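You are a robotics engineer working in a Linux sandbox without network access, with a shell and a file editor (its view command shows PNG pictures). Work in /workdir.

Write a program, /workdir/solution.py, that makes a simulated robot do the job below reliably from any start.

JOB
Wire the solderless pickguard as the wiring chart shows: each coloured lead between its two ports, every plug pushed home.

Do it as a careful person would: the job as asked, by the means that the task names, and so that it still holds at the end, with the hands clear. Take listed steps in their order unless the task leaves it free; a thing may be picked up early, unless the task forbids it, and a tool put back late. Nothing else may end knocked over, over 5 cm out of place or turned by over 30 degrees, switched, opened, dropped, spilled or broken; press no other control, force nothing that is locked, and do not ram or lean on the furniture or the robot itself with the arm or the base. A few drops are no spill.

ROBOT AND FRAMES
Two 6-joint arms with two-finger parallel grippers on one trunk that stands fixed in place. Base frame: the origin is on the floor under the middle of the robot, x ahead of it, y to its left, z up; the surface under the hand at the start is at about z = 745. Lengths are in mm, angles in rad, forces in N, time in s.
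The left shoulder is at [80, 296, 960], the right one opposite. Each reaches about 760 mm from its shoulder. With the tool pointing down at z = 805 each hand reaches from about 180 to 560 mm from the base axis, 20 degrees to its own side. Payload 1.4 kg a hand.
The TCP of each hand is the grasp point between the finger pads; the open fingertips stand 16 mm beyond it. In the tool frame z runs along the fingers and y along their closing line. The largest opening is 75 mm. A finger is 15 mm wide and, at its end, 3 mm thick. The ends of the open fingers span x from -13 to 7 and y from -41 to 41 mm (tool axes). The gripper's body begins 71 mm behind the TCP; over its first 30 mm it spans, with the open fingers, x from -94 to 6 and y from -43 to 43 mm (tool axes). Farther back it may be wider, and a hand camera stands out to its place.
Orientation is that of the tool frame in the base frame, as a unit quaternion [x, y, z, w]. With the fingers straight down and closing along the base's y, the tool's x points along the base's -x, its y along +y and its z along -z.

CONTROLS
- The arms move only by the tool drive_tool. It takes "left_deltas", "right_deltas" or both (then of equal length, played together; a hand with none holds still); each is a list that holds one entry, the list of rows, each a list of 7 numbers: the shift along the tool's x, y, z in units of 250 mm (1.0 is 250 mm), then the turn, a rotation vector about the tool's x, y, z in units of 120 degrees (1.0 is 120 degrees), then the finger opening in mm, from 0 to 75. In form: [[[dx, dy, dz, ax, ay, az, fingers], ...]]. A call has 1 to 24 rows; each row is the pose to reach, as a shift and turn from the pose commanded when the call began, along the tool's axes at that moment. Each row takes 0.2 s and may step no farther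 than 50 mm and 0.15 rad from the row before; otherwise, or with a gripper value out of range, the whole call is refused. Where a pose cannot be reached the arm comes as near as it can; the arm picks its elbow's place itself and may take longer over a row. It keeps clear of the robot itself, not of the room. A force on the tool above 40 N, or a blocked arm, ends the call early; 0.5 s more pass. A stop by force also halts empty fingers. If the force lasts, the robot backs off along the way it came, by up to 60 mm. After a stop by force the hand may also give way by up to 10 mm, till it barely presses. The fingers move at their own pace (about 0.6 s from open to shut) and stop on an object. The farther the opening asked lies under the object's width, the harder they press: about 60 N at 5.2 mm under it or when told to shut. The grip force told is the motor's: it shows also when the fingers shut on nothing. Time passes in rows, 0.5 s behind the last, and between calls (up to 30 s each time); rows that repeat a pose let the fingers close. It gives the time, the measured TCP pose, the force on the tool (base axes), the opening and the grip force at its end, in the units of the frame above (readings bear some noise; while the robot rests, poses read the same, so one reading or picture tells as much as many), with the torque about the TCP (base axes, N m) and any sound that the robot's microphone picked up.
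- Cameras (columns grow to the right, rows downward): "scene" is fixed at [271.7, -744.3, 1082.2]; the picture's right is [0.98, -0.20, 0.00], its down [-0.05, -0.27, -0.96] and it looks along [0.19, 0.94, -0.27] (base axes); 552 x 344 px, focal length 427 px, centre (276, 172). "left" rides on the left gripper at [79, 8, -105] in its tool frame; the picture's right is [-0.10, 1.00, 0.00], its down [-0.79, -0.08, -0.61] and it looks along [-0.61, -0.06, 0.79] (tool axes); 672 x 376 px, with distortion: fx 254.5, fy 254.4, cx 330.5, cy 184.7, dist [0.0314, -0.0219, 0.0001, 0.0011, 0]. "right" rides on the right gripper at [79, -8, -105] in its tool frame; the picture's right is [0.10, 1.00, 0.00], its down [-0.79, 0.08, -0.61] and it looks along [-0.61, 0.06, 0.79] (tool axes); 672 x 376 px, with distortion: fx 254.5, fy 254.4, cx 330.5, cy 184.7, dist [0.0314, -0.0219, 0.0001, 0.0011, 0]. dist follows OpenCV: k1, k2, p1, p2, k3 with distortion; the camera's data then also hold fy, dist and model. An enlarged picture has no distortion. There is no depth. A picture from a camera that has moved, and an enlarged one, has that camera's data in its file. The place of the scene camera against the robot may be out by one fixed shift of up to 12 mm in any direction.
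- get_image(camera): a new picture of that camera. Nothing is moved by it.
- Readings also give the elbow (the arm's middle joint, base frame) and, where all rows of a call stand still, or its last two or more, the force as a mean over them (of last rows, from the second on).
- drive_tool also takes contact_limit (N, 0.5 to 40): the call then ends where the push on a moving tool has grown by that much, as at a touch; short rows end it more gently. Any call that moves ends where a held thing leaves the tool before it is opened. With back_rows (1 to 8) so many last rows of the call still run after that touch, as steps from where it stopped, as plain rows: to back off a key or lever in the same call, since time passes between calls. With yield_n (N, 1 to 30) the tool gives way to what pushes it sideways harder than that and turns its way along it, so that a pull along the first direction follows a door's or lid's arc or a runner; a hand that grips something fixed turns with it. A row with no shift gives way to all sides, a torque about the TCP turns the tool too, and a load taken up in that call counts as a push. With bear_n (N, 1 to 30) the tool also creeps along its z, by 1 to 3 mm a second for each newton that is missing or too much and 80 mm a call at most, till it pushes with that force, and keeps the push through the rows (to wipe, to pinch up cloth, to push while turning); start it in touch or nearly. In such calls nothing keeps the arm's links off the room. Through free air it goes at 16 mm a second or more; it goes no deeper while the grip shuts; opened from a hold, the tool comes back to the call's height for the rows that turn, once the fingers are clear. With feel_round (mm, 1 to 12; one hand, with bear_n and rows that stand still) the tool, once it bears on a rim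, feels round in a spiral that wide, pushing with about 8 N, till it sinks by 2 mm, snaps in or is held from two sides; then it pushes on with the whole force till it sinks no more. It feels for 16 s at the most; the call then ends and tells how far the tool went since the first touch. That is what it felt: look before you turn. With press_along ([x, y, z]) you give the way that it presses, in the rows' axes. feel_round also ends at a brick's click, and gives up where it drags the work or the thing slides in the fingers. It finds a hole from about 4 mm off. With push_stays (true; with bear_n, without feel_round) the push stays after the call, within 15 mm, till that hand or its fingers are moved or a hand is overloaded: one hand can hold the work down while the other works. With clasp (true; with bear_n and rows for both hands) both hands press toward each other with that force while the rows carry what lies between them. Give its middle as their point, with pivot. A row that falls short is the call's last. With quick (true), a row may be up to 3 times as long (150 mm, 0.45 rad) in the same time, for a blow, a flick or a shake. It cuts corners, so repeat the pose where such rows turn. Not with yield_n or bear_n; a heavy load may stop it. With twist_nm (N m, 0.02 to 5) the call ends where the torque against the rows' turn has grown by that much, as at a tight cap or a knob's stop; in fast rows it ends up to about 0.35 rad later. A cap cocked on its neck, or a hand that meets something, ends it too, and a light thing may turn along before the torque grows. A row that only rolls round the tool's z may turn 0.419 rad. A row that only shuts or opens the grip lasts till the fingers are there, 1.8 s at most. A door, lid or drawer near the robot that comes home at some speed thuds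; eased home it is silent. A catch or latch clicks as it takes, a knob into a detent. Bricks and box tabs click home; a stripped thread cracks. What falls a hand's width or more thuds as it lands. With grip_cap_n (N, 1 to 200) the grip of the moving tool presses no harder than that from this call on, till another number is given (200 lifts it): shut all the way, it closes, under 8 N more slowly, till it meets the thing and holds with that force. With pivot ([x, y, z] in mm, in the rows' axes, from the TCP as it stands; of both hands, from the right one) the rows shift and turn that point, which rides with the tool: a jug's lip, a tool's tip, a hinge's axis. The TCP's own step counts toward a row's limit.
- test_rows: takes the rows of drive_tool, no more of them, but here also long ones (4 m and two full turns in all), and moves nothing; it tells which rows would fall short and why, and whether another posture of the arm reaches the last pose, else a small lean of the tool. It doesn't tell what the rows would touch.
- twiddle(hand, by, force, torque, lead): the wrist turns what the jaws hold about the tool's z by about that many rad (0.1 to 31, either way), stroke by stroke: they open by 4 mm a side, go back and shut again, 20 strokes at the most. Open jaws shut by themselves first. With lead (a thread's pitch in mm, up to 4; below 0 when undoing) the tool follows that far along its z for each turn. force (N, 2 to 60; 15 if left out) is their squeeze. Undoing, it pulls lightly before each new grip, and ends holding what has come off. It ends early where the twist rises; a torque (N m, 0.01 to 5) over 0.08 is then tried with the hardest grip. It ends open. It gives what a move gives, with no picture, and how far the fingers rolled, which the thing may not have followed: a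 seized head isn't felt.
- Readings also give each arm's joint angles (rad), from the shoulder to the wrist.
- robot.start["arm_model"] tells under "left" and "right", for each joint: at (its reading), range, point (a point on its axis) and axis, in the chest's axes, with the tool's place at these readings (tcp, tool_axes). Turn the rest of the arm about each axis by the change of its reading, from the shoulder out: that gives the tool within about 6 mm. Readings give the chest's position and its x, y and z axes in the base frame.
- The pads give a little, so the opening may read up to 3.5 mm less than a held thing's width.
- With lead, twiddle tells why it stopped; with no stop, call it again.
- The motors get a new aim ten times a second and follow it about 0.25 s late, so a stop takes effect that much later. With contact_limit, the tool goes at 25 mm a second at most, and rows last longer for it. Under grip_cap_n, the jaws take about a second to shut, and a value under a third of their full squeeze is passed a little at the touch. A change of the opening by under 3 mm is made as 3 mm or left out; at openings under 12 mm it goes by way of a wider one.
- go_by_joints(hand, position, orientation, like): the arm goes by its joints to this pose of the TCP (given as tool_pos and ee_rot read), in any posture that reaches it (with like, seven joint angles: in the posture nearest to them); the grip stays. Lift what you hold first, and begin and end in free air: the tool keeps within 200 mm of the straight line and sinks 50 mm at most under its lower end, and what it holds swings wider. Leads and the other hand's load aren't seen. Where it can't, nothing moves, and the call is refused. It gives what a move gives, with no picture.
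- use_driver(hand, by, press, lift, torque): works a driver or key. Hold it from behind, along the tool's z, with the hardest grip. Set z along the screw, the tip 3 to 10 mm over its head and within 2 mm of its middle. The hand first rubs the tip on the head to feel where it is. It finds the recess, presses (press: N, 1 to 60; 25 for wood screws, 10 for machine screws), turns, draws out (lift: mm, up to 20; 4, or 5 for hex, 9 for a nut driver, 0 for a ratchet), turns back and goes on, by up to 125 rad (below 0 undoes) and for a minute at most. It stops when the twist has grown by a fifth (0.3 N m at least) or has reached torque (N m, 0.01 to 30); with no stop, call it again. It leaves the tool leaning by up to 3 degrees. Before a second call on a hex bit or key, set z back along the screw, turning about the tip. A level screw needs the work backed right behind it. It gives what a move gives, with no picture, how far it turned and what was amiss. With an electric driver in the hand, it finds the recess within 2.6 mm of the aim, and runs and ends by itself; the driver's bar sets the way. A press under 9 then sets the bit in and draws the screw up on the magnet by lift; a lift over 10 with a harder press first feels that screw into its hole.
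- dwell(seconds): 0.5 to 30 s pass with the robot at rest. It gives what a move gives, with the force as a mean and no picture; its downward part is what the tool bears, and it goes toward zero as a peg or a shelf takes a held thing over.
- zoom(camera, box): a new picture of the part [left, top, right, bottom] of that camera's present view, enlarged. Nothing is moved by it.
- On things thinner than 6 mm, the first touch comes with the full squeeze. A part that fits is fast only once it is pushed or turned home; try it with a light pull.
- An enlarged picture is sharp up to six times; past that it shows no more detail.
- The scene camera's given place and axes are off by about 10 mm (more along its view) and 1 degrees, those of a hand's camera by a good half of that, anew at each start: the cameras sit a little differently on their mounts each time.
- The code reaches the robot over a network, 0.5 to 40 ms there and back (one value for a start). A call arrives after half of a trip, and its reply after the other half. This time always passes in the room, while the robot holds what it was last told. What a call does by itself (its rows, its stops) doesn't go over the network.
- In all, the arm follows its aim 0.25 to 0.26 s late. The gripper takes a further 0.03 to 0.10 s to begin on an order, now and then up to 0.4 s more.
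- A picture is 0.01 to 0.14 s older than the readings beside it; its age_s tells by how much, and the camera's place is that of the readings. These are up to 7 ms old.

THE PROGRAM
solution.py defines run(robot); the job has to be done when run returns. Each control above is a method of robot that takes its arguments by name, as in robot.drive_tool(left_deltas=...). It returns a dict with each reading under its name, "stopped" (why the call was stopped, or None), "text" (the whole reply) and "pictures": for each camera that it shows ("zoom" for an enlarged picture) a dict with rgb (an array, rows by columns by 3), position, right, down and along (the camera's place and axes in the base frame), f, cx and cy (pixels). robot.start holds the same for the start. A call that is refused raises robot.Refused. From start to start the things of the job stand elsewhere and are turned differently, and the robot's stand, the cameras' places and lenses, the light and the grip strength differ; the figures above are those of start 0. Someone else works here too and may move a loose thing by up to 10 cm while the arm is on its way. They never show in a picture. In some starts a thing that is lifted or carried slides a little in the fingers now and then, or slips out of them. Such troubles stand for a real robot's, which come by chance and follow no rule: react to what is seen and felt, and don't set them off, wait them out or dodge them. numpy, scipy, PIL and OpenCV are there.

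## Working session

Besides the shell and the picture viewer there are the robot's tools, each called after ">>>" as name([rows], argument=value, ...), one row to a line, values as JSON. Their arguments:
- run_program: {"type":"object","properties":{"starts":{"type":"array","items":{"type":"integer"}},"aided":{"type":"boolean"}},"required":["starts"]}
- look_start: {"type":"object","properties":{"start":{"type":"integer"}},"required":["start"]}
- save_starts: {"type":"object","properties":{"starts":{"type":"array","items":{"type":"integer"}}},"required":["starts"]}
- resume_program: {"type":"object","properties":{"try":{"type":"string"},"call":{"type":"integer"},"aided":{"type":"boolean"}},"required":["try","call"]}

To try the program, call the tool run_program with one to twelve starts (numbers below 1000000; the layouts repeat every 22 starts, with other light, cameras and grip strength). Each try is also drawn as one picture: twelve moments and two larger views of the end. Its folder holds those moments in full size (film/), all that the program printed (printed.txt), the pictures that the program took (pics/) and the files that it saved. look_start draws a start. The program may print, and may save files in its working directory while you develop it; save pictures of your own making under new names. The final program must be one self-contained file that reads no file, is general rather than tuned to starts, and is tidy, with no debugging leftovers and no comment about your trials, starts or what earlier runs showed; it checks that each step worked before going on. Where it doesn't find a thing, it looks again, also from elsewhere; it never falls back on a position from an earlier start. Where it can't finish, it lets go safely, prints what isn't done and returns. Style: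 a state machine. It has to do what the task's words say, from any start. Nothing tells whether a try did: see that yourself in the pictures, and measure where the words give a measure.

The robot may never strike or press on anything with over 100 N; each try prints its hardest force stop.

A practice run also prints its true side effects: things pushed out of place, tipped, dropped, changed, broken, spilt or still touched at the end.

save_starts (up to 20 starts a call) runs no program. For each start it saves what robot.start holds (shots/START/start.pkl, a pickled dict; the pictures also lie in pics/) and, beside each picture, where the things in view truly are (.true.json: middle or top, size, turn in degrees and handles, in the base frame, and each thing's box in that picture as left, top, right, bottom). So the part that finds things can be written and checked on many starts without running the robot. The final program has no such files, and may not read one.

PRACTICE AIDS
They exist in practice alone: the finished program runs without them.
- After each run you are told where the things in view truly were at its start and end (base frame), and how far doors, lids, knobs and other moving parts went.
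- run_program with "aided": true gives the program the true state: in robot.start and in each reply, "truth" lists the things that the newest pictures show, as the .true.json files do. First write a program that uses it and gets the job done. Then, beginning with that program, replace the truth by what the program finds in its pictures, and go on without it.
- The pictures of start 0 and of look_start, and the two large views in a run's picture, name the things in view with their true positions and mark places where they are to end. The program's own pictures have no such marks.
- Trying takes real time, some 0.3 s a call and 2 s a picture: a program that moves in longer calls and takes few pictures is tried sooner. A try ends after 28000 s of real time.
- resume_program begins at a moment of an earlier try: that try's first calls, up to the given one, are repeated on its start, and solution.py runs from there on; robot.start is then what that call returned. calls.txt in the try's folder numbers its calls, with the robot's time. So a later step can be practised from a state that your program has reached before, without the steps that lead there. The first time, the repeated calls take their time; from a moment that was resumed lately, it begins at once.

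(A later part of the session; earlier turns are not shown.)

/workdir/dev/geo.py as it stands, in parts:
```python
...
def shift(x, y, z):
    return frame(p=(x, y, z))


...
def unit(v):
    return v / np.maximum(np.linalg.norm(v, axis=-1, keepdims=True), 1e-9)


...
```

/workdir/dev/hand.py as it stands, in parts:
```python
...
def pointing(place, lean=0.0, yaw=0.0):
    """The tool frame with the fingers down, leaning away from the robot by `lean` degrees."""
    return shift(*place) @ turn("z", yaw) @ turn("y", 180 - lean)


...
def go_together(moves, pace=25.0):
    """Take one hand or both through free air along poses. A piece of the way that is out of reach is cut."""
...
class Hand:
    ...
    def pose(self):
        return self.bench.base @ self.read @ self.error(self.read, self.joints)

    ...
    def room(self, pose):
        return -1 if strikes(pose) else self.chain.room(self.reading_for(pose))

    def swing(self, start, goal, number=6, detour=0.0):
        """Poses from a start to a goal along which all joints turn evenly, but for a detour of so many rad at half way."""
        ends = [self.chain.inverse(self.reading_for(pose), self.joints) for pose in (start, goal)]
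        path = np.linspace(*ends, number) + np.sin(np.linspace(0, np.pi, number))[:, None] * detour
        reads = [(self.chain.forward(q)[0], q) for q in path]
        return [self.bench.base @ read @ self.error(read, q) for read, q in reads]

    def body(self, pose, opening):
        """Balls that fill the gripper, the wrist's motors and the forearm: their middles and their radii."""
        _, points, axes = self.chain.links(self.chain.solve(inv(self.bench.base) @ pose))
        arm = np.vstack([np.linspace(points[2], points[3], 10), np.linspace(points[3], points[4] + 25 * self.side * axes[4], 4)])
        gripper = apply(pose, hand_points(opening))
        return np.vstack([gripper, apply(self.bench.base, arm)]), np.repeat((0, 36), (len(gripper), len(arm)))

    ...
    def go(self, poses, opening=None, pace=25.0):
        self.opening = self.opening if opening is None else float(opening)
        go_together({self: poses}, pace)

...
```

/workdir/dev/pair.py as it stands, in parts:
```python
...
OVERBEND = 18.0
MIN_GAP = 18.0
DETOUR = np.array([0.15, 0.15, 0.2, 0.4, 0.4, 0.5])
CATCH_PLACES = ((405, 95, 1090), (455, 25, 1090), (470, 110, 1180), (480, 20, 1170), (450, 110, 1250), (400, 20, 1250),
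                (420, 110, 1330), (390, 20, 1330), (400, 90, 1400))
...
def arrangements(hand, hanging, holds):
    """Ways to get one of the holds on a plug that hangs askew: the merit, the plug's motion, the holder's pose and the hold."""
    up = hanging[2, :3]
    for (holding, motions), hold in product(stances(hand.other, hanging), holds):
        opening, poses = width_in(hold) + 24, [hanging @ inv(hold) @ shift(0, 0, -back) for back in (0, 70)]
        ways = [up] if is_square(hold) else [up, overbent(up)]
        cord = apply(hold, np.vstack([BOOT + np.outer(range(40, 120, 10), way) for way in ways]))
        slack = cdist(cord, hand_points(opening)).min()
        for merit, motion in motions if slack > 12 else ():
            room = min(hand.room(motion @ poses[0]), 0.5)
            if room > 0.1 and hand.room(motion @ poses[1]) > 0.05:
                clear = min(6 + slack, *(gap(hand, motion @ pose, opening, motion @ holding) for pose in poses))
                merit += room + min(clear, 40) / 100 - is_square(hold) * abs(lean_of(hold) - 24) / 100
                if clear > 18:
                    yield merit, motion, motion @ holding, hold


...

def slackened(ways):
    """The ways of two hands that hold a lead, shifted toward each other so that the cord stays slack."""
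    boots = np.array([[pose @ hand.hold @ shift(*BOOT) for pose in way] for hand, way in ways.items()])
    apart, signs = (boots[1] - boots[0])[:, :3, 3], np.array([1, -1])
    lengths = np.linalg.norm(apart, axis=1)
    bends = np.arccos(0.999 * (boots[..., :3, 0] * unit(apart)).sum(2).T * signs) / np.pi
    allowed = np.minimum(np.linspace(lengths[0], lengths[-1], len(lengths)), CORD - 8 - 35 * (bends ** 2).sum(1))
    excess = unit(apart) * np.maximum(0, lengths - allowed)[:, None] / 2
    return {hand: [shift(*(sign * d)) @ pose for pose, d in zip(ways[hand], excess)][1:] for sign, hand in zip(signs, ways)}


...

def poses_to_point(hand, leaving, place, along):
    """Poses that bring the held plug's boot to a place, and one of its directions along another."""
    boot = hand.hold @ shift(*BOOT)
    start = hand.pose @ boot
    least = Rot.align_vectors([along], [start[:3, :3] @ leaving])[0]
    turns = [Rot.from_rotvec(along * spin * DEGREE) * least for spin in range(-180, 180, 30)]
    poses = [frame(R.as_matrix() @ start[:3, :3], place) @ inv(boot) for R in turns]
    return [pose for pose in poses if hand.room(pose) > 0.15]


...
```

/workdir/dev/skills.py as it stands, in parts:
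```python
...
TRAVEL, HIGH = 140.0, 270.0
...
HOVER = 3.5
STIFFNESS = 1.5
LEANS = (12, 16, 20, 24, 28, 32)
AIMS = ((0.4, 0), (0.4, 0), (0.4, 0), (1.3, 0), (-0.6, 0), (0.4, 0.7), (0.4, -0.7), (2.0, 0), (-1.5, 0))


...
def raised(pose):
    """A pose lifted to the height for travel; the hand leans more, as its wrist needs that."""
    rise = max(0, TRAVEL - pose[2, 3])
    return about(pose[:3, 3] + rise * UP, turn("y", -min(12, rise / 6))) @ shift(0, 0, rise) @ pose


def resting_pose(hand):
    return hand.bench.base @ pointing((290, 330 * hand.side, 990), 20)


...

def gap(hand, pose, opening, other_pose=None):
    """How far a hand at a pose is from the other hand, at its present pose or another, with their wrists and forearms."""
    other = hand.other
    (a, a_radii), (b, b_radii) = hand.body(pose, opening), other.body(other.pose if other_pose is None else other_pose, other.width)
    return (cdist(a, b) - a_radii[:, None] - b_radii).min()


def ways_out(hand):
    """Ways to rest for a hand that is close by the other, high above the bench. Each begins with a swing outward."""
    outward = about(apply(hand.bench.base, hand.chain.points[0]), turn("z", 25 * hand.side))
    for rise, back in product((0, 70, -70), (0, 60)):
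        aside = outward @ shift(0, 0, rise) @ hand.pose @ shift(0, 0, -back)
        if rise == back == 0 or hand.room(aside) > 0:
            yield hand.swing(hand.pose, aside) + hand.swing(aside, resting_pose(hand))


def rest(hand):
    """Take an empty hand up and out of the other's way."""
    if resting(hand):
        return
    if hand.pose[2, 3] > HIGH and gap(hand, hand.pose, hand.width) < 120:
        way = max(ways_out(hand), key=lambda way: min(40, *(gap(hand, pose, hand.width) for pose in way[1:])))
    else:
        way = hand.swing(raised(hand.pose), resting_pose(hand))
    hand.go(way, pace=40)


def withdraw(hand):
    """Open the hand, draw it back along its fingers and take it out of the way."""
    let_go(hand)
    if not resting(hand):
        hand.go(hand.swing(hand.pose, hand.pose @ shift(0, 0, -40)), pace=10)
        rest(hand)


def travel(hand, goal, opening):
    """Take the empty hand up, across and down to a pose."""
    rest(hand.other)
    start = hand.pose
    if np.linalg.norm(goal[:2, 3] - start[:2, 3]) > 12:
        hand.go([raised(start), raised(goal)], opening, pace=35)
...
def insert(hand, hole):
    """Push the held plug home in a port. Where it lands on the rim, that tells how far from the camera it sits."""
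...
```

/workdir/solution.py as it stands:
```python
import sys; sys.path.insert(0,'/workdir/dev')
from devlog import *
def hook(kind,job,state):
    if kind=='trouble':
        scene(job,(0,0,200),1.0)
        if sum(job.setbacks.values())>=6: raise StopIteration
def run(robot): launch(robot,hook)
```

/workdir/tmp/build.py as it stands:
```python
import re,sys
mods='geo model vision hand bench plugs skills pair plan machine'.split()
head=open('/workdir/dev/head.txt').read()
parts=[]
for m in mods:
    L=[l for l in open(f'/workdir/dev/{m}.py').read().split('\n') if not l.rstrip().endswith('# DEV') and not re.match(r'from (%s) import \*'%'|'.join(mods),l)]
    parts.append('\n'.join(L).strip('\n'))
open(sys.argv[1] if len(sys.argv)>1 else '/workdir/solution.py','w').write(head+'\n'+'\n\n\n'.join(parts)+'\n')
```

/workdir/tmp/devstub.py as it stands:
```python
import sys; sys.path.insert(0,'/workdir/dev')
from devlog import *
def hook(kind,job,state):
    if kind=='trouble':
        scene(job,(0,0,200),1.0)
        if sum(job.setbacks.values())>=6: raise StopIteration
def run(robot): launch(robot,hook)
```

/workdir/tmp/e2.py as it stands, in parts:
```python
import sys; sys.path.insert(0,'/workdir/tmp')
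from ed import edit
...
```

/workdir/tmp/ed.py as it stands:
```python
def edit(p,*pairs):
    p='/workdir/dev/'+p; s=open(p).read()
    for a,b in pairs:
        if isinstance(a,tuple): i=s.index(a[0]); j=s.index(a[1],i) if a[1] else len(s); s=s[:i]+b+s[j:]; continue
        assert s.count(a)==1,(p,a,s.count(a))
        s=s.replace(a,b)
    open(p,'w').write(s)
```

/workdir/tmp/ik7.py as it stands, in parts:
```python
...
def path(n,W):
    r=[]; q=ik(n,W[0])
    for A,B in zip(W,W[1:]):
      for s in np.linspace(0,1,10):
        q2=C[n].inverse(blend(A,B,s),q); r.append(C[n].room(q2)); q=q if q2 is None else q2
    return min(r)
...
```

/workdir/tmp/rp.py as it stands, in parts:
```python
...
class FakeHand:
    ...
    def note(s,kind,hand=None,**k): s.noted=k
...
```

```bash
cd /workdir/tmp; python - <<'E'
import sys; sys.path.insert(0,'/workdir/tmp')
from ed import edit
edit('hand.py',("for q in path]\n","for q in path.clip(self.chain.low, self.chain.high)]\n"))
edit('pair.py',(('def slackened(','def poses_to_point('),''),('MIN_GAP = 18.0\nDETOUR = np.array([0.15, 0.15, 0.2, 0.4, 0.4, 0.5])\n',''),('if clear > 18:','if clear > MIN_GAP:'))
edit('skills.py',
(('def resting_pose(','def withdraw('),'''def gap(hand, pose, opening, other_pose=None):
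    """How far a hand at a pose is from the other hand, at its present pose or another, with their wrists and forearms."""
    other = hand.other
    (a, a_radii), (b, b_radii) = hand.body(pose, opening), other.body(other.pose if other_pose is None else other_pose, other.width)
    return (cdist(a, b) - a_radii[:, None] - b_radii).min()


def slackened(ways):
    """The ways of two hands that hold a lead, shifted toward each other so that the cord stays slack."""
    boots = np.array([[pose @ hand.hold @ shift(*BOOT) for pose in way] for hand, way in ways.items()])
    apart, signs = (boots[1] - boots[0])[:, :3, 3], np.array([1, -1])
    lengths = np.linalg.norm(apart, axis=1)
    bends = np.arccos(0.999 * (boots[..., :3, 0] * unit(apart)).sum(2).T * signs) / np.pi
    allowed = np.minimum(np.linspace(lengths[0], lengths[-1], len(lengths)), CORD - 8 - 35 * (bends ** 2).sum(1))
    excess = unit(apart) * np.maximum(0, lengths - allowed)[:, None] / 2
    return {hand: [shift(*(sign * d)) @ pose for pose, d in zip(ways[hand], excess)] for sign, hand in zip(signs, ways)}


def glide(options, detours, margin=MIN_GAP, pace=15):
    """Move one hand, or both with a lead between them, while the arms keep clear of each other. Gives the option taken, or None.

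    Each option holds a goal for each hand. The first that is reached directly is taken; else so many detours are tried.
    """
    lead, dice = next(iter(options[0])), np.random.default_rng(0)
    gaps = np.minimum(margin, gap(lead, lead.pose, lead.width) + 3 * np.arange(14))
    least_room = min(0.03, *(hand.room(hand.pose) for hand in options[0])) - 0.01
    tries = [(k, np.zeros((2, 6))) for k in range(len(options))]
    tries += [(k % min(len(options), 8), dice.normal(0, DETOUR, (2, 6))) for k in range(detours)]
    for k, detour in tries:
        ways = {hand: hand.swing(hand.pose, goal, 15, d) for (hand, goal), d in zip(options[k].items(), detour)}
        ways = {hand: way[1:] for hand, way in (slackened(ways) if lead.other in ways else ways).items()}
        steps = zip(ways[lead], ways.get(lead.other, [None] * 14), gaps)
        if (all(gap(lead, pose, lead.width, other_pose) > least for pose, other_pose, least in steps)
                and all(hand.room(pose) > least_room for hand, way in ways.items() for pose in way)):
            lead.bench.note('glide', lead, k=k, of=len(options), detour=np.abs(detour).max(), margin=margin)  # DEV
            go_together(ways, pace)
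            return k
    return None


def resting_pose(hand):
    return hand.bench.base @ pointing((290, 330 * hand.side, 990), 20)


def resting(hand):
    return np.linalg.norm((hand.pose - resting_pose(hand))[:3, 3]) < 40


def rest(hand):
    """Take an empty hand up and out of the other's way."""
    if resting(hand):
        return
    for margin in (35, 12) if hand.pose[2, 3] > HIGH else ():
        if glide([{hand: resting_pose(hand)}], 300, margin, pace=40) is not None:
            return
    hand.go(hand.swing(raised(hand.pose), resting_pose(hand)), pace=40)


'''),
('STIFFNESS = 1.5\n','STIFFNESS = 1.5\nMIN_GAP = 18.0\nDETOUR = np.array([0.15, 0.15, 0.2, 0.4, 0.4, 0.5])\n'))
E
(OMP_NUM_THREADS=1 timeout 570 python k13.py odd 0 42 > k13a.log 2>&1 &) ; OMP_NUM_THREADS=1 timeout 570 python k13.py odd 42 84 > k13b.log 2>&1; sleep 8; cat k13a.log k13b.log | cut -c1-220
```

```text
0 r back ok gap 24 ['face_each_other', 'glide'] far 137 EXCHANGE 10s  glide k=3.0 of=8.0 detour=1.24
1 l back ok gap 40 ['face_each_other', 'glide'] far 136 EXCHANGE 4s 
2 r sq ok gap 19 ['catch', 'arrange'] far 127 EXCHANGE 19s  glide k=0.0 of=55.0 detour=0.56
3 r sq ok gap 43 ['lower', 'bring_down'] far 123 LOWER 3s 
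4 r top0 ok gap 31 ['give_up_hold', 'withdraw'] far 124 EXCHANGE 4s 
5 r side ok gap 19 ['face_each_other', 'glide'] far 135 EXCHANGE 16s 
6 l back ok gap 25 ['face_each_other', 'glide'] far 130 EXCHANGE 13s  glide k=1.0 of=3.0 detour=0.55
7 r back ok gap 31 ['catch', 'close_in'] far 136 EXCHANGE 9s 
8 r sq ok gap 45 ['lower', 'bring_down'] far 129 LOWER 3s 
9 l top0 ok gap 20 ['face_each_other', 'glide'] far 129 LOWER 6s 
10 r top0 ok gap 22 ['face_each_other', 'glide'] far 129 EXCHANGE 7s  glide k=0.0 of=6.0 detour=0.52
11 l sq ok gap 41 ['lower', 'bring_down'] far 116 LOWER 1s 
12 r sq ok gap 42 ['lower', 'bring_down'] far 129 LOWER 1s 
13 r top0 ok gap 33 ['face_each_other', 'glide'] far 125 LOWER 7s 
14 l side ok gap 35 ['face_each_other', 'glide'] far 136 EXCHANGE 5s 
15 r side ok gap 18 ['face_each_other', 'glide'] far 131 EXCHANGE 13s 
16 r back ok gap 40 ['face_each_other', 'glide'] far 133 EXCHANGE 5s 
17 r top0 ok gap 26 ['face_each_other', 'glide'] far 126 LOWER 4s 
18 r sq ok gap 40 ['catch', 'sight_hanging'] far 129 LOWER 40s  glide k=0.0 of=1.0 detour=0.51
19 r sq ok gap 38 ['part_hands', 'glide'] far 128 LOWER 2s 
20 r sq ok gap 40 ['catch', 'sight_hanging'] far 125 LOWER 7s 
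21 l side ok gap 24 ['face_each_other', 'glide'] far 138 EXCHANGE 9s  glide k=3.0 of=40.0 detour=1.24
22 r sq ok gap 42 ['lower', 'bring_down'] far 125 LOWER 9s 
23 l side ok gap 15 ['catch', 'sight_hanging'] far 130 LOWER 7s 
24 l sq ok gap 42 ['lower', 'bring_down'] far 129 LOWER 2s 
25 r sq ok gap 18 ['face_each_other', 'glide'] far 131 EXCHANGE 10s 
26 r sq ok gap 42 ['lower', 'bring_down'] far 125 LOWER 1s 
27 l side ok gap 24 ['face_each_other', 'glide'] far 137 EXCHANGE 7s 
28 r top0 ok gap 20 ['face_each_other', 'glide'] far 130 LOWER 6s 
29 r sq ok gap 42 ['lower', 'bring_down'] far 126 LOWER 1s 
30 l sq ok gap 26 ['face_each_other', 'glide'] far 130 EXCHANGE 7s 
31 r top0 ok gap 12 ['catch', 'close_in'] far 130 LOWER 4s <<<< 
      glide k=2.0 of=7.0 detour=0.58 
      release limit=15.0 
      glide k=0.0 of=1.0 detour=0.0 
      glide k=0.0 of=1.0 detour=0.56
32 r sq ok gap 38 ['part_hands', 'glide'] far 127 LOWER 3s 
33 r sq ok gap 45 ['lower', 'bring_down'] far 127 LOWER 2s 
34 l sq ok gap 42 ['lower', 'bring_down'] far 130 LOWER 1s 
35 l sq ok gap 22 ['part_hands', 'glide'] far 127 LOWER 6s 
36 l sq ok gap 44 ['lower', 'bring_down'] far 128 LOWER 4s 
37 l side ok gap 15 ['catch', 'sight_hanging'] far 136 EXCHANGE 16s 
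38 l sq ok gap 44 ['lower', 'bring_down'] far 128 LOWER 3s 
39 r back ok gap 24 ['face_each_other', 'glide'] far 136 EXCHANGE 6s  glide k=0.0 of=3.0 detour=0.52
42 l side ok gap 15 ['catch', 'sight_hanging'] far 124 LOWER 10s  glide k=0.0 of=1.0 detour=0.63
43 r back ok gap 17 ['face_each_other', 'glide'] far 135 EXCHANGE 13s  glide k=5.0 of=23.0 detour=0.96
44 r sq ok gap 41 ['lower', 'bring_down'] far 125 LOWER 1s 
45 r back ok gap 21 ['face_each_other', 'glide'] far 135 EXCHANGE 5s  glide k=6.0 of=10.0 detour=0.77 glide k=0.0 of=1.0 detour=0.55
46 r top0 ok gap 33 ['face_each_other', 'glide'] far 127 EXCHANGE 6s 
47 l side ok gap 15 ['catch', 'sight_hanging'] far 124 LOWER 11s  glide k=0.0 of=48.0 detour=0.56
48 l sq ok gap 38 ['part_hands', 'glide'] far 130 LOWER 3s  glide k=0.0 of=1.0 detour=0.58
49 l sq ok gap 41 ['catch', 'close_in'] far 126 LOWER 1s 
50 r side ok gap 19 ['face_each_other', 'glide'] far 130 LOWER 4s 
51 l top0 ok gap 28 ['catch', 'close_in'] far 126 EXCHANGE 17s  glide k=2.0 of=57.0 detour=0.52
52 r back ok gap 19 ['catch', 'close_in'] far 136 EXCHANGE 19s  glide k=7.0 of=25.0 detour=0.67
53 r sq ok gap 18 ['catch', 'arrange'] far 126 LOWER 32s  glide k=0.0 of=1.0 detour=0.51
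54 l sq ok gap 29 ['part_hands', 'glide'] far 127 LOWER 4s 
55 r side ok gap 30 ['face_each_other', 'glide'] far 128 LOWER 8s 
56 l side ok gap 22 ['face_each_other', 'glide'] far 135 EXCHANGE 5s 
57 l side ok gap 24 ['face_each_other', 'glide'] far 136 EXCHANGE 3s 
58 r sq ok gap 42 ['part_hands', 'glide'] far 123 LOWER 3s 
59 r back ok gap 41 ['face_each_other', 'glide'] far 136 EXCHANGE 6s 
60 l sq ok gap 28 ['face_each_other', 'glide'] far 126 LOWER 6s 
61 l sq ok gap 36 ['part_hands', 'glide'] far 129 LOWER 4s  glide k=0.0 of=1.0 detour=0.74
62 l back ok gap 26 ['face_each_other', 'glide'] far 137 EXCHANGE 13s  glide k=1.0 of=2.0 detour=0.84
63 l back ok gap 18 ['catch', 'close_in'] far 130 LOWER 20s  glide k=4.0 of=5.0 detour=0.63
64 r top0 ok gap 18 ['face_each_other', 'glide'] far 124 EXCHANGE 10s 
65 l sq ok gap 41 ['lower', 'bring_down'] far 124 LOWER 1s 
66 r top0 ok gap 37 ['catch', 'sight_hanging'] far 126 LOWER 30s  glide k=0.0 of=1.0 detour=0.89
67 r sq ok gap 29 ['face_each_other', 'glide'] far 130 EXCHANGE 8s  glide k=0.0 of=3.0 detour=0.74
68 l sq ok gap 42 ['lower', 'bring_down'] far 130 LOWER 1s 
69 l back ok gap 41 ['lower', 'bring_down'] far 136 EXCHANGE 4s 
70 r sq ok gap 45 ['lower', 'bring_down'] far 128 LOWER 3s 
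71 r sq ok gap 13 ['catch', 'close_in'] far 126 LOWER 1s 
72 r top0 ok gap 32 ['face_each_other', 'glide'] far 126 LOWER 3s 
73 r sq ok gap 41 ['lower', 'bring_down'] far 123 LOWER 1s 
74 l top0 ok gap 18 ['face_each_other', 'glide'] far 128 EXCHANGE 7s  glide k=3.0 of=7.0 detour=0.52
75 r sq ok gap 22 ['part_hands', 'glide'] far 122 LOWER 4s 
76 r side ok gap 20 ['face_each_other', 'glide'] far 135 EXCHANGE 13s 
77 l side ok gap 27 ['face_each_other', 'glide'] far 137 EXCHANGE 6s 
78 r sq ok gap 42 ['lower', 'bring_down'] far 130 LOWER 1s 
79 l top0 ok gap 18 ['face_each_other', 'glide'] far 128 EXCHANGE 4s 
80 r side ok gap 24 ['face_each_other', 'glide'] far 136 EXCHANGE 8s 
81 l sq ok gap 44 ['lower', 'bring_down'] far 125 LOWER 3s 
82 r top0 ok gap 26 ['face_each_other', 'glide'] far 129 LOWER 7s 
83 r sq ok gap 42 ['lower', 'bring_down'] far 126 LOWER 1s 
```

```bash
cd /workdir; tail -3 tmp/k13a.log | cut -c1-200; rm -rf old/dev_039; cp -r dev old/dev_039; cp tmp/devstub.py solution.py; python tmp/build.py /tmp/sol.py; python tmp/lint.py /tmp/sol.py | grep -v "unused local"
```

```text
39 r back ok gap 24 ['face_each_other', 'glide'] far 136 EXCHANGE 6s  glide k=0.0 of=3.0 detour=0.52
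40 r side ok gap 34 ['rest', 'glide'] far 129 LOWER 39s  glide k=0.0 of=1.0 detour=0.96
41 r top0 ok gap 20 ['face_each_other', 'glide'] far 126 LOWER 12s 
unused top {'run'}
dups set()
unused attrs set()
unused methods {'choose', 'catch', 'locate', 'exchange', 'walk', 'seat', 'fetch', 'finish', 'press', 'lift', 'check', 'recover', 'survey'}
long [(573, 131), (983, 134), (1209, 132), (1905, 134)]
```

>>> run_program(starts=[255,277,299,321,248,270,224,225,239,229,237,230])

```text
start 255: the program ran to its end; ended at 1476 s after 891 calls; force stops 0; side effects: none; picture: runs/039_start255/film.png
truly, at the start (base frame, mm): white lead middle [370.0, 326.0, 759.0]; white plug middle [290.0, 326.0, 758.0], turned 0.0 degrees; white plug middle [450.0, 326.0, 758.0], turned -180.0 degrees; yellow lead middle [370.0, 250.0, 759.0]; yellow plug middle [290.0, 250.0, 758.0], turned 0.0 degrees; yellow plug middle [450.0, 250.0, 758.0], turned -180.0 degrees; red lead middle [370.0, 364.0, 759.0]; red plug middle [290.0, 364.0, 758.0], turned 0.0 degrees; red plug middle [450.0, 364.0, 758.0], turned -180.0 degrees; blue lead middle [370.0, 288.0, 759.0]; blue plug middle [290.0, 288.0, 758.0], turned 0.0 degrees; blue plug middle [450.0, 288.0, 758.0], turned -180.0 degrees; green lead middle [370.0, -236.0, 759.0]; green plug middle [290.0, -236.0, 758.0], turned 0.0 degrees; green plug middle [450.0, -236.0, 758.0], turned -180.0 degrees; orange lead middle [370.0, -160.0, 759.0]
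truly, at the end (base frame, mm): white lead middle [390.0, 156.0, 795.0]; white plug middle [333.0, 144.0, 801.0], turned 0.0 degrees; white plug middle [390.0, 135.0, 801.0], turned 2.0 degrees; yellow lead middle [395.0, 112.0, 810.0]; yellow plug middle [333.0, 116.0, 801.0], turned 0.0 degrees; yellow plug middle [390.0, 77.0, 801.0], turned 1.0 degrees; red lead middle [395.0, 64.0, 807.0]; red plug middle [333.0, 88.0, 801.0], turned 1.0 degrees; red plug middle [390.0, 19.0, 801.0], turned 1.0 degrees; blue lead middle [370.0, 24.0, 798.0]; blue plug middle [333.0, 60.0, 801.0], turned 0.0 degrees; blue plug middle [350.0, 21.0, 801.0], turned 1.0 degrees; green lead middle [343.0, -27.0, 791.0]; green plug middle [313.0, -36.0, 801.0], turned 1.0 degrees; green plug middle [317.0, 7.0, 801.0], turned 1.0 degrees; orange lead middle [321.0, -86.0, 793.0]
the purple plug is not in rack -80 -319
the purple plug is not in rack +80 -319
CATCH: the arms are in each other's way
EXCHANGE: the purple plug is still not caught squarely
CATCH: the left hand cannot reach where it is to go
CATCH: the arms are in each other's way
EXCHANGE: the purple plug is still not caught squarely
EXCHANGE: the purple plug is still not caught squarely
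All leads are wired and pushed home.

start 277: the program ran to its end; ended at 1061 s after 722 calls; force stops 0; side effects: none; picture: runs/039_start277/film.png
truly, at the start (base frame, mm): white lead middle [370.0, 326.0, 759.0]; white plug middle [290.0, 326.0, 758.0], turned 0.0 degrees; white plug middle [450.0, 326.0, 758.0], turned 180.0 degrees; yellow lead middle [370.0, 250.0, 759.0]; yellow plug middle [290.0, 250.0, 758.0], turned 0.0 degrees; yellow plug middle [450.0, 250.0, 758.0], turned 180.0 degrees; red lead middle [370.0, 364.0, 759.0]; red plug middle [290.0, 364.0, 758.0], turned 0.0 degrees; red plug middle [450.0, 364.0, 758.0], turned 180.0 degrees; blue lead middle [370.0, 288.0, 759.0]; blue plug middle [290.0, 288.0, 758.0], turned 0.0 degrees; blue plug middle [450.0, 288.0, 758.0], turned 180.0 degrees; green lead middle [370.0, -236.0, 759.0]; green plug middle [290.0, -236.0, 758.0], turned 0.0 degrees; green plug middle [450.0, -236.0, 758.0], turned 180.0 degrees; orange lead middle [370.0, -160.0, 759.0]
truly, at the end (base frame, mm): white lead middle [390.0, 156.0, 795.0]; white plug middle [333.0, 144.0, 801.0], turned 0.0 degrees; white plug middle [390.0, 135.0, 801.0], turned 1.0 degrees; yellow lead middle [395.0, 111.0, 809.0]; yellow plug middle [333.0, 116.0, 801.0], turned 1.0 degrees; yellow plug middle [390.0, 77.0, 801.0], turned 1.0 degrees; red lead middle [395.0, 64.0, 807.0]; red plug middle [333.0, 88.0, 801.0], turned 0.0 degrees; red plug middle [390.0, 19.0, 801.0], turned 1.0 degrees; blue lead middle [370.0, 24.0, 798.0]; blue plug middle [333.0, 60.0, 801.0], turned 0.0 degrees; blue plug middle [350.0, 21.0, 801.0], turned 1.0 degrees; green lead middle [343.0, -27.0, 791.0]; green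 plug middle [313.0, -36.0, 801.0], turned 1.0 degrees; green plug middle [317.0, 7.0, 801.0], turned 0.0 degrees; orange lead middle [322.0, -86.0, 794.0]
the purple plug is not in rack -80 -319
the purple plug is not in rack +80 -319
All leads are wired and pushed home.

start 299: the program ran to its end; ended at 1035 s after 676 calls; force stops 0; side effects: none; picture: runs/039_start299/film.png
truly, at the start (base frame, mm): white lead middle [370.0, 326.0, 759.0]; white plug middle [290.0, 326.0, 758.0], turned 0.0 degrees; white plug middle [450.0, 326.0, 758.0], turned 180.0 degrees; yellow lead middle [370.0, 250.0, 759.0]; yellow plug middle [290.0, 250.0, 758.0], turned 0.0 degrees; yellow plug middle [450.0, 250.0, 758.0], turned 180.0 degrees; red lead middle [370.0, 364.0, 759.0]; red plug middle [290.0, 364.0, 758.0], turned 0.0 degrees; red plug middle [450.0, 364.0, 758.0], turned 180.0 degrees; blue lead middle [370.0, 288.0, 759.0]; blue plug middle [290.0, 288.0, 758.0], turned 0.0 degrees; blue plug middle [450.0, 288.0, 758.0], turned 180.0 degrees; green lead middle [370.0, -236.0, 759.0]; green plug middle [290.0, -236.0, 758.0], turned 0.0 degrees; green plug middle [450.0, -236.0, 758.0], turned 180.0 degrees; orange lead middle [370.0, -160.0, 759.0]
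truly, at the end (base frame, mm): white lead middle [390.0, 156.0, 795.0]; white plug middle [333.0, 144.0, 801.0], turned 0.0 degrees; white plug middle [390.0, 135.0, 801.0], turned 1.0 degrees; yellow lead middle [396.0, 111.0, 809.0]; yellow plug middle [333.0, 116.0, 801.0], turned 0.0 degrees; yellow plug middle [390.0, 77.0, 801.0], turned 0.0 degrees; red lead middle [395.0, 64.0, 807.0]; red plug middle [333.0, 88.0, 801.0], turned 0.0 degrees; red plug middle [390.0, 19.0, 801.0], turned 1.0 degrees; blue lead middle [371.0, 24.0, 798.0]; blue plug middle [333.0, 60.0, 801.0], turned 0.0 degrees; blue plug middle [350.0, 21.0, 801.0], turned 1.0 degrees; green lead middle [343.0, -27.0, 791.0]; green plug middle [313.0, -36.0, 801.0], turned 1.0 degrees; green plug middle [317.0, 7.0, 801.0], turned 0.0 degrees; orange lead middle [322.0, -86.0, 793.0]
the purple plug is not in rack -80 -319
the purple plug is not in rack +80 -319
All leads are wired and pushed home.

start 321: the program ran to its end; ended at 1032 s after 693 calls; force stops 0; side effects: none; picture: runs/039_start321/film.png
truly, at the start (base frame, mm): white lead middle [370.0, 326.0, 759.0]; white plug middle [290.0, 326.0, 758.0], turned 0.0 degrees; white plug middle [450.0, 326.0, 758.0], turned 180.0 degrees; yellow lead middle [370.0, 250.0, 759.0]; yellow plug middle [290.0, 250.0, 758.0], turned 0.0 degrees; yellow plug middle [450.0, 250.0, 758.0], turned 180.0 degrees; red lead middle [370.0, 364.0, 759.0]; red plug middle [290.0, 364.0, 758.0], turned 0.0 degrees; red plug middle [450.0, 364.0, 758.0], turned 180.0 degrees; blue lead middle [370.0, 288.0, 759.0]; blue plug middle [290.0, 288.0, 758.0], turned 0.0 degrees; blue plug middle [450.0, 288.0, 758.0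], turned 180.0 degrees; green lead middle [370.0, -236.0, 759.0]; green plug middle [290.0, -236.0, 758.0], turned 0.0 degrees; green plug middle [450.0, -236.0, 758.0], turned 180.0 degrees; orange lead middle [370.0, -160.0, 759.0]
truly, at the end (base frame, mm): white lead middle [390.0, 156.0, 795.0]; white plug middle [333.0, 144.0, 801.0], turned 0.0 degrees; white plug middle [390.0, 135.0, 801.0], turned 1.0 degrees; yellow lead middle [395.0, 112.0, 810.0]; yellow plug middle [333.0, 116.0, 801.0], turned 0.0 degrees; yellow plug middle [390.0, 77.0, 801.0], turned 1.0 degrees; red lead middle [395.0, 64.0, 807.0]; red plug middle [333.0, 88.0, 801.0], turned 0.0 degrees; red plug middle [390.0, 19.0, 801.0], turned 1.0 degrees; blue lead middle [371.0, 24.0, 798.0]; blue plug middle [333.0, 60.0, 801.0], turned 0.0 degrees; blue plug middle [350.0, 21.0, 801.0], turned 1.0 degrees; green lead middle [343.0, -27.0, 791.0]; green plug middle [313.0, -36.0, 801.0], turned 1.0 degrees; green plug middle [317.0, 7.0, 801.0], turned 0.0 degrees; orange lead middle [321.0, -86.0, 793.0]
the purple plug is not in rack -80 -319
the purple plug is not in rack +80 -319
All leads are wired and pushed home.

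start 248: the program ran to its end; ended at 1073 s after 721 calls; force stops 0; side effects: none; picture: runs/039_start248/film.png
truly, at the start (base frame, mm): white lead middle [420.0, 326.0, 759.0]; white plug middle [340.0, 326.0, 758.0], turned 0.0 degrees; white plug middle [500.0, 326.0, 758.0], turned 180.0 degrees; yellow lead middle [420.0, 250.0, 759.0]; yellow plug middle [340.0, 250.0, 758.0], turned 0.0 degrees; yellow plug middle [500.0, 250.0, 758.0], turned 180.0 degrees; red lead middle [420.0, 377.0, 760.0]; red plug middle [350.0, 395.0, 745.0], turned -165.0 degrees; red plug middle [500.0, 364.0, 759.0], turned 180.0 degrees; blue lead middle [420.0, 288.0, 759.0]; blue plug middle [340.0, 288.0, 758.0], turned 0.0 degrees; blue plug middle [500.0, 288.0, 758.0], turned 180.0 degrees; green lead middle [420.0, -236.0, 759.0]; green plug middle [340.0, -236.0, 758.0], turned 0.0 degrees; green plug middle [500.0, -236.0, 758.0], turned 180.0 degrees; orange lead middle [420.0, -160.0, 759.0]
truly, at the end (base frame, mm): white lead middle [437.0, 133.0, 815.0]; white plug middle [440.0, 135.0, 801.0], turned 0.0 degrees; white plug middle [383.0, 144.0, 801.0], turned 0.0 degrees; yellow lead middle [440.0, 116.0, 806.0]; yellow plug middle [383.0, 116.0, 801.0], turned 0.0 degrees; yellow plug middle [440.0, 77.0, 801.0], turned 1.0 degrees; red lead middle [444.0, 61.0, 808.0]; red plug middle [440.0, 19.0, 801.0], turned 2.0 degrees; red plug middle [383.0, 88.0, 801.0], turned 0.0 degrees; blue lead middle [420.0, 24.0, 798.0]; blue plug middle [383.0, 60.0, 801.0], turned 0.0 degrees; blue plug middle [400.0, 21.0, 801.0], turned 1.0 degrees; green lead middle [394.0, -27.0, 791.0]; green plug middle [363.0, -36.0, 801.0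], turned 1.0 degrees; green plug middle [367.0, 7.0, 801.0], turned 0.0 degrees; orange lead middle [371.0, -86.0, 794.0]
the red plug is not in rack -80 +319
All leads are wired and pushed home.

start 270: the program ran to its end; ended at 1056 s after 713 calls; force stops 0; side effects: none; picture: runs/039_start270/film.png
truly, at the start (base frame, mm): white lead middle [420.0, 326.0, 759.0]; white plug middle [340.0, 326.0, 758.0], turned 0.0 degrees; white plug middle [500.0, 326.0, 758.0], turned 180.0 degrees; yellow lead middle [420.0, 250.0, 759.0]; yellow plug middle [340.0, 250.0, 758.0], turned 0.0 degrees; yellow plug middle [500.0, 250.0, 758.0], turned 180.0 degrees; red lead middle [420.0, 377.0, 760.0]; red plug middle [350.0, 395.0, 745.0], turned -165.0 degrees; red plug middle [500.0, 364.0, 759.0], turned 180.0 degrees; blue lead middle [420.0, 288.0, 759.0]; blue plug middle [340.0, 288.0, 758.0], turned 0.0 degrees; blue plug middle [500.0, 288.0, 758.0], turned 180.0 degrees; green lead middle [420.0, -236.0, 759.0]; green plug middle [340.0, -236.0, 758.0], turned 0.0 degrees; green plug middle [500.0, -236.0, 758.0], turned 180.0 degrees; orange lead middle [420.0, -160.0, 759.0]
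truly, at the end (base frame, mm): white lead middle [437.0, 133.0, 815.0]; white plug middle [440.0, 135.0, 801.0], turned 0.0 degrees; white plug middle [383.0, 144.0, 801.0], turned 0.0 degrees; yellow lead middle [440.0, 116.0, 806.0]; yellow plug middle [383.0, 116.0, 801.0], turned 0.0 degrees; yellow plug middle [440.0, 77.0, 801.0], turned 1.0 degrees; red lead middle [443.0, 62.0, 807.0]; red plug middle [440.0, 19.0, 801.0], turned 2.0 degrees; red plug middle [383.0, 88.0, 801.0], turned 0.0 degrees; blue lead middle [420.0, 24.0, 798.0]; blue plug middle [383.0, 60.0, 801.0], turned 0.0 degrees; blue plug middle [400.0, 21.0, 801.0], turned 1.0 degrees; green lead middle [393.0, -27.0, 791.0]; green plug middle [363.0, -36.0, 801.0], turned 1.0 degrees; green plug middle [367.0, 7.0, 801.0], turned 0.0 degrees; orange lead middle [371.0, -86.0, 794.0]
the red plug is not in rack -80 +319
All leads are wired and pushed home.

start 224: the program ran to its end; ended at 1293 s after 991 calls; force stops 1, the hardest at 40 N; side effects: none; picture: runs/039_start224/film.png
truly, at the start (base frame, mm): white lead middle [470.0, 176.0, 759.0]; white plug middle [390.0, 176.0, 758.0], turned 0.0 degrees; white plug middle [550.0, 176.0, 758.0], turned 180.0 degrees; yellow lead middle [470.0, 100.0, 759.0]; yellow plug middle [390.0, 100.0, 758.0], turned 0.0 degrees; yellow plug middle [550.0, 100.0, 758.0], turned 180.0 degrees; red lead middle [470.0, 214.0, 759.0]; red plug middle [390.0, 214.0, 758.0], turned 0.0 degrees; red plug middle [550.0, 214.0, 758.0], turned 180.0 degrees; blue lead middle [470.0, 138.0, 759.0]; blue plug middle [390.0, 138.0, 758.0], turned 0.0 degrees; blue plug middle [550.0, 138.0, 758.0], turned 180.0 degrees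; green lead middle [470.0, -386.0, 759.0]; green plug middle [390.0, -386.0, 758.0], turned 0.0 degrees; green plug middle [550.0, -386.0, 758.0], turned 180.0 degrees; orange lead middle [470.0, -310.0, 759.0]
truly, at the end (base frame, mm): white lead middle [490.0, 6.0, 796.0]; white plug middle [433.0, -6.0, 801.0], turned 1.0 degrees; white plug middle [490.0, -15.0, 801.0], turned 1.0 degrees; yellow lead middle [496.0, -39.0, 809.0]; yellow plug middle [433.0, -34.0, 801.0], turned 0.0 degrees; yellow plug middle [490.0, -73.0, 801.0], turned 1.0 degrees; red lead middle [495.0, -86.0, 806.0]; red plug middle [433.0, -62.0, 801.0], turned 0.0 degrees; red plug middle [490.0, -131.0, 801.0], turned 1.0 degrees; blue lead middle [470.0, -127.0, 798.0]; blue plug middle [433.0, -90.0, 801.0], turned 0.0 degrees; blue plug middle [450.0, -129.0, 801.0], turned 1.0 degrees; green lead middle [443.0, -145.0, 802.0]; green plug middle [413.0, -186.0, 801.0], turned 1.0 degrees; green plug middle [417.0, -143.0, 801.0], turned 2.0 degrees; orange lead middle [426.0, -233.0, 813.0]
All leads are wired and pushed home.

start 225: the program ran to its end; ended at 1062 s after 834 calls; force stops 0; side effects: none; picture: runs/039_start225/film.png
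truly, at the start (base frame, mm): white lead middle [420.0, 176.0, 759.0]; white plug middle [340.0, 176.0, 758.0], turned 0.0 degrees; white plug middle [500.0, 176.0, 758.0], turned 180.0 degrees; yellow lead middle [420.0, 100.0, 759.0]; yellow plug middle [340.0, 100.0, 758.0], turned 0.0 degrees; yellow plug middle [500.0, 100.0, 758.0], turned 180.0 degrees; red lead middle [420.0, 214.0, 759.0]; red plug middle [340.0, 214.0, 758.0], turned 0.0 degrees; red plug middle [500.0, 214.0, 758.0], turned 180.0 degrees; blue lead middle [420.0, 138.0, 759.0]; blue plug middle [340.0, 138.0, 758.0], turned 0.0 degrees; blue plug middle [500.0, 138.0, 758.0], turned 180.0 degrees; green lead middle [420.0, -386.0, 759.0]; green plug middle [340.0, -386.0, 758.0], turned 0.0 degrees; green plug middle [500.0, -386.0, 758.0], turned 180.0 degrees; orange lead middle [420.0, -310.0, 759.0]
truly, at the end (base frame, mm): white lead middle [439.0, 6.0, 795.0]; white plug middle [383.0, -6.0, 801.0], turned 0.0 degrees; white plug middle [440.0, -15.0, 801.0], turned 1.0 degrees; yellow lead middle [445.0, -39.0, 809.0]; yellow plug middle [383.0, -34.0, 801.0], turned 0.0 degrees; yellow plug middle [440.0, -73.0, 801.0], turned 0.0 degrees; red lead middle [445.0, -86.0, 807.0]; red plug middle [383.0, -62.0, 801.0], turned 0.0 degrees; red plug middle [440.0, -131.0, 801.0], turned 0.0 degrees; blue lead middle [421.0, -127.0, 798.0]; blue plug middle [383.0, -90.0, 801.0], turned 0.0 degrees; blue plug middle [400.0, -130.0, 802.0], turned 0.0 degrees; green lead middle [395.0, -148.0, 801.0]; green plug middle [363.0, -186.0, 801.0], turned 1.0 degrees; green plug middle [367.0, -143.0, 801.0], turned 1.0 degrees; orange lead middle [379.0, -231.0, 808.0]
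All leads are wired and pushed home.

start 239: the program ran to its end; ended at 891 s after 653 calls; force stops 0; side effects: none; picture: runs/039_start239/film.png
truly, at the start (base frame, mm): white lead middle [420.0, 376.0, 759.0]; white plug middle [340.0, 376.0, 758.0], turned 0.0 degrees; white plug middle [500.0, 376.0, 758.0], turned 180.0 degrees; yellow lead middle [420.0, 300.0, 759.0]; yellow plug middle [340.0, 300.0, 758.0], turned 0.0 degrees; yellow plug middle [500.0, 300.0, 758.0], turned 180.0 degrees; red lead middle [420.0, 414.0, 759.0]; red plug middle [340.0, 414.0, 758.0], turned 0.0 degrees; red plug middle [500.0, 414.0, 758.0], turned 180.0 degrees; blue lead middle [420.0, 338.0, 759.0]; blue plug middle [340.0, 338.0, 758.0], turned 0.0 degrees; blue plug middle [500.0, 338.0, 758.0], turned 180.0 degrees; green lead middle [420.0, -186.0, 759.0]; green plug middle [340.0, -186.0, 758.0], turned 0.0 degrees; green plug middle [500.0, -186.0, 758.0], turned 180.0 degrees; orange lead middle [420.0, -110.0, 759.0]
truly, at the end (base frame, mm): white lead middle [435.0, 174.0, 814.0]; white plug middle [440.0, 185.0, 801.0], turned 0.0 degrees; white plug middle [383.0, 194.0, 801.0], turned 1.0 degrees; yellow lead middle [434.0, 139.0, 817.0]; yellow plug middle [440.0, 127.0, 801.0], turned 0.0 degrees; yellow plug middle [383.0, 166.0, 801.0], turned 0.0 degrees; red lead middle [437.0, 104.0, 791.0]; red plug middle [383.0, 138.0, 801.0], turned 1.0 degrees; red plug middle [440.0, 69.0, 801.0], turned 0.0 degrees; blue lead middle [420.0, 74.0, 798.0]; blue plug middle [383.0, 110.0, 801.0], turned 1.0 degrees; blue plug middle [400.0, 71.0, 801.0], turned 1.0 degrees; green lead middle [393.0, 23.0, 791.0];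 green plug middle [363.0, 14.0, 801.0], turned 1.0 degrees; green plug middle [367.0, 57.0, 801.0], turned 0.0 degrees; orange lead middle [372.0, -35.0, 793.0]
All leads are wired and pushed home.

start 229: the program ran to its end; ended at 1001 s after 767 calls; force stops 0; side effects: none; picture: runs/039_start229/film.png
truly, at the start (base frame, mm): white lead middle [470.0, 276.0, 759.0]; white plug middle [390.0, 276.0, 758.0], turned 0.0 degrees; white plug middle [550.0, 276.0, 758.0], turned 180.0 degrees; yellow lead middle [470.0, 200.0, 759.0]; yellow plug middle [390.0, 200.0, 758.0], turned 0.0 degrees; yellow plug middle [550.0, 200.0, 758.0], turned 180.0 degrees; red lead middle [470.0, 314.0, 759.0]; red plug middle [390.0, 314.0, 758.0], turned 0.0 degrees; red plug middle [550.0, 314.0, 758.0], turned 180.0 degrees; blue lead middle [470.0, 238.0, 759.0]; blue plug middle [390.0, 238.0, 758.0], turned 0.0 degrees; blue plug middle [550.0, 238.0, 758.0], turned 180.0 degrees; green lead middle [470.0, -286.0, 759.0]; green plug middle [390.0, -286.0, 758.0], turned 0.0 degrees; green plug middle [550.0, -286.0, 758.0], turned 180.0 degrees; orange lead middle [470.0, -210.0, 759.0]
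truly, at the end (base frame, mm): white lead middle [484.0, 72.0, 812.0]; white plug middle [490.0, 85.0, 801.0], turned 1.0 degrees; white plug middle [433.0, 94.0, 801.0], turned 0.0 degrees; yellow lead middle [490.0, 66.0, 806.0]; yellow plug middle [433.0, 66.0, 801.0], turned 1.0 degrees; yellow plug middle [490.0, 27.0, 801.0], turned 1.0 degrees; red lead middle [495.0, 14.0, 807.0]; red plug middle [433.0, 38.0, 801.0], turned 0.0 degrees; red plug middle [490.0, -31.0, 801.0], turned 0.0 degrees; blue lead middle [470.0, -26.0, 798.0]; blue plug middle [433.0, 10.0, 801.0], turned 0.0 degrees; blue plug middle [450.0, -29.0, 801.0], turned 1.0 degrees; green lead middle [443.0, -77.0, 791.0]; green plug middle [413.0, -86.0, 801.0], turned 1.0 degrees; green plug middle [417.0, -43.0, 801.0], turned 0.0 degrees; orange lead middle [421.0, -136.0, 793.0]
All leads are wired and pushed home.

start 237: the program ran to its end; ended at 840 s after 600 calls; force stops 0; side effects: none; picture: runs/039_start237/film.png
truly, at the start (base frame, mm): white lead middle [370.0, 276.0, 759.0]; white plug middle [290.0, 276.0, 758.0], turned 0.0 degrees; white plug middle [450.0, 276.0, 758.0], turned 180.0 degrees; yellow lead middle [370.0, 200.0, 759.0]; yellow plug middle [290.0, 200.0, 758.0], turned 0.0 degrees; yellow plug middle [450.0, 200.0, 758.0], turned 180.0 degrees; red lead middle [370.0, 314.0, 759.0]; red plug middle [290.0, 314.0, 758.0], turned 0.0 degrees; red plug middle [450.0, 314.0, 758.0], turned 180.0 degrees; blue lead middle [370.0, 238.0, 759.0]; blue plug middle [290.0, 238.0, 758.0], turned 0.0 degrees; blue plug middle [450.0, 238.0, 758.0], turned 180.0 degrees; green lead middle [370.0, -286.0, 759.0]; green plug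 middle [290.0, -286.0, 758.0], turned 0.0 degrees; green plug middle [450.0, -286.0, 758.0], turned 180.0 degrees; orange lead middle [370.0, -210.0, 759.0]
truly, at the end (base frame, mm): white lead middle [390.0, 106.0, 796.0]; white plug middle [333.0, 94.0, 801.0], turned 0.0 degrees; white plug middle [390.0, 85.0, 801.0], turned 1.0 degrees; yellow lead middle [395.0, 60.0, 801.0]; yellow plug middle [333.0, 66.0, 801.0], turned 0.0 degrees; yellow plug middle [390.0, 27.0, 801.0], turned 1.0 degrees; red lead middle [395.0, 14.0, 806.0]; red plug middle [333.0, 38.0, 801.0], turned 0.0 degrees; red plug middle [390.0, -31.0, 801.0], turned 1.0 degrees; blue lead middle [370.0, -26.0, 798.0]; blue plug middle [333.0, 10.0, 801.0], turned 0.0 degrees; blue plug middle [350.0, -29.0, 801.0], turned 1.0 degrees; green lead middle [343.0, -77.0, 791.0]; green plug middle [313.0, -86.0, 801.0], turned 1.0 degrees; green plug middle [317.0, -43.0, 801.0], turned 0.0 degrees; orange lead middle [322.0, -135.0, 793.0]
All leads are wired and pushed home.

start 230: the program ran to its end; ended at 1010 s after 766 calls; force stops 0; side effects: none; picture: runs/039_start230/film.png
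truly, at the start (base frame, mm): white lead middle [470.0, 326.0, 759.0]; white plug middle [390.0, 326.0, 758.0], turned 0.0 degrees; white plug middle [550.0, 326.0, 758.0], turned -180.0 degrees; yellow lead middle [470.0, 250.0, 759.0]; yellow plug middle [390.0, 250.0, 758.0], turned 0.0 degrees; yellow plug middle [550.0, 250.0, 758.0], turned -180.0 degrees; red lead middle [470.0, 364.0, 759.0]; red plug middle [390.0, 364.0, 758.0], turned 0.0 degrees; red plug middle [550.0, 364.0, 758.0], turned -180.0 degrees; blue lead middle [470.0, 288.0, 759.0]; blue plug middle [390.0, 288.0, 758.0], turned 0.0 degrees; blue plug middle [550.0, 288.0, 758.0], turned -180.0 degrees; green lead middle [470.0, -236.0, 759.0]; green plug middle [390.0, -236.0, 758.0], turned 0.0 degrees; green plug middle [550.0, -236.0, 758.0], turned -180.0 degrees; orange lead middle [470.0, -160.0, 759.0]
truly, at the end (base frame, mm): white lead middle [485.0, 125.0, 815.0]; white plug middle [490.0, 135.0, 801.0], turned 1.0 degrees; white plug middle [433.0, 144.0, 801.0], turned 1.0 degrees; yellow lead middle [484.0, 89.0, 817.0]; yellow plug middle [490.0, 77.0, 801.0], turned 1.0 degrees; yellow plug middle [433.0, 116.0, 801.0], turned 1.0 degrees; red lead middle [487.0, 54.0, 791.0]; red plug middle [433.0, 88.0, 801.0], turned 0.0 degrees; red plug middle [490.0, 19.0, 801.0], turned 0.0 degrees; blue lead middle [470.0, 24.0, 798.0]; blue plug middle [433.0, 60.0, 801.0], turned 0.0 degrees; blue plug middle [450.0, 21.0, 801.0], turned 1.0 degrees; green lead middle [444.0, -27.0, 791.0]; green plug middle [413.0, -36.0, 801.0], turned 1.0 degrees; green plug middle [417.0, 7.0, 801.0], turned 0.0 degrees; orange lead middle [421.0, -86.0, 794.0]
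All leads are wired and pushed home.
```

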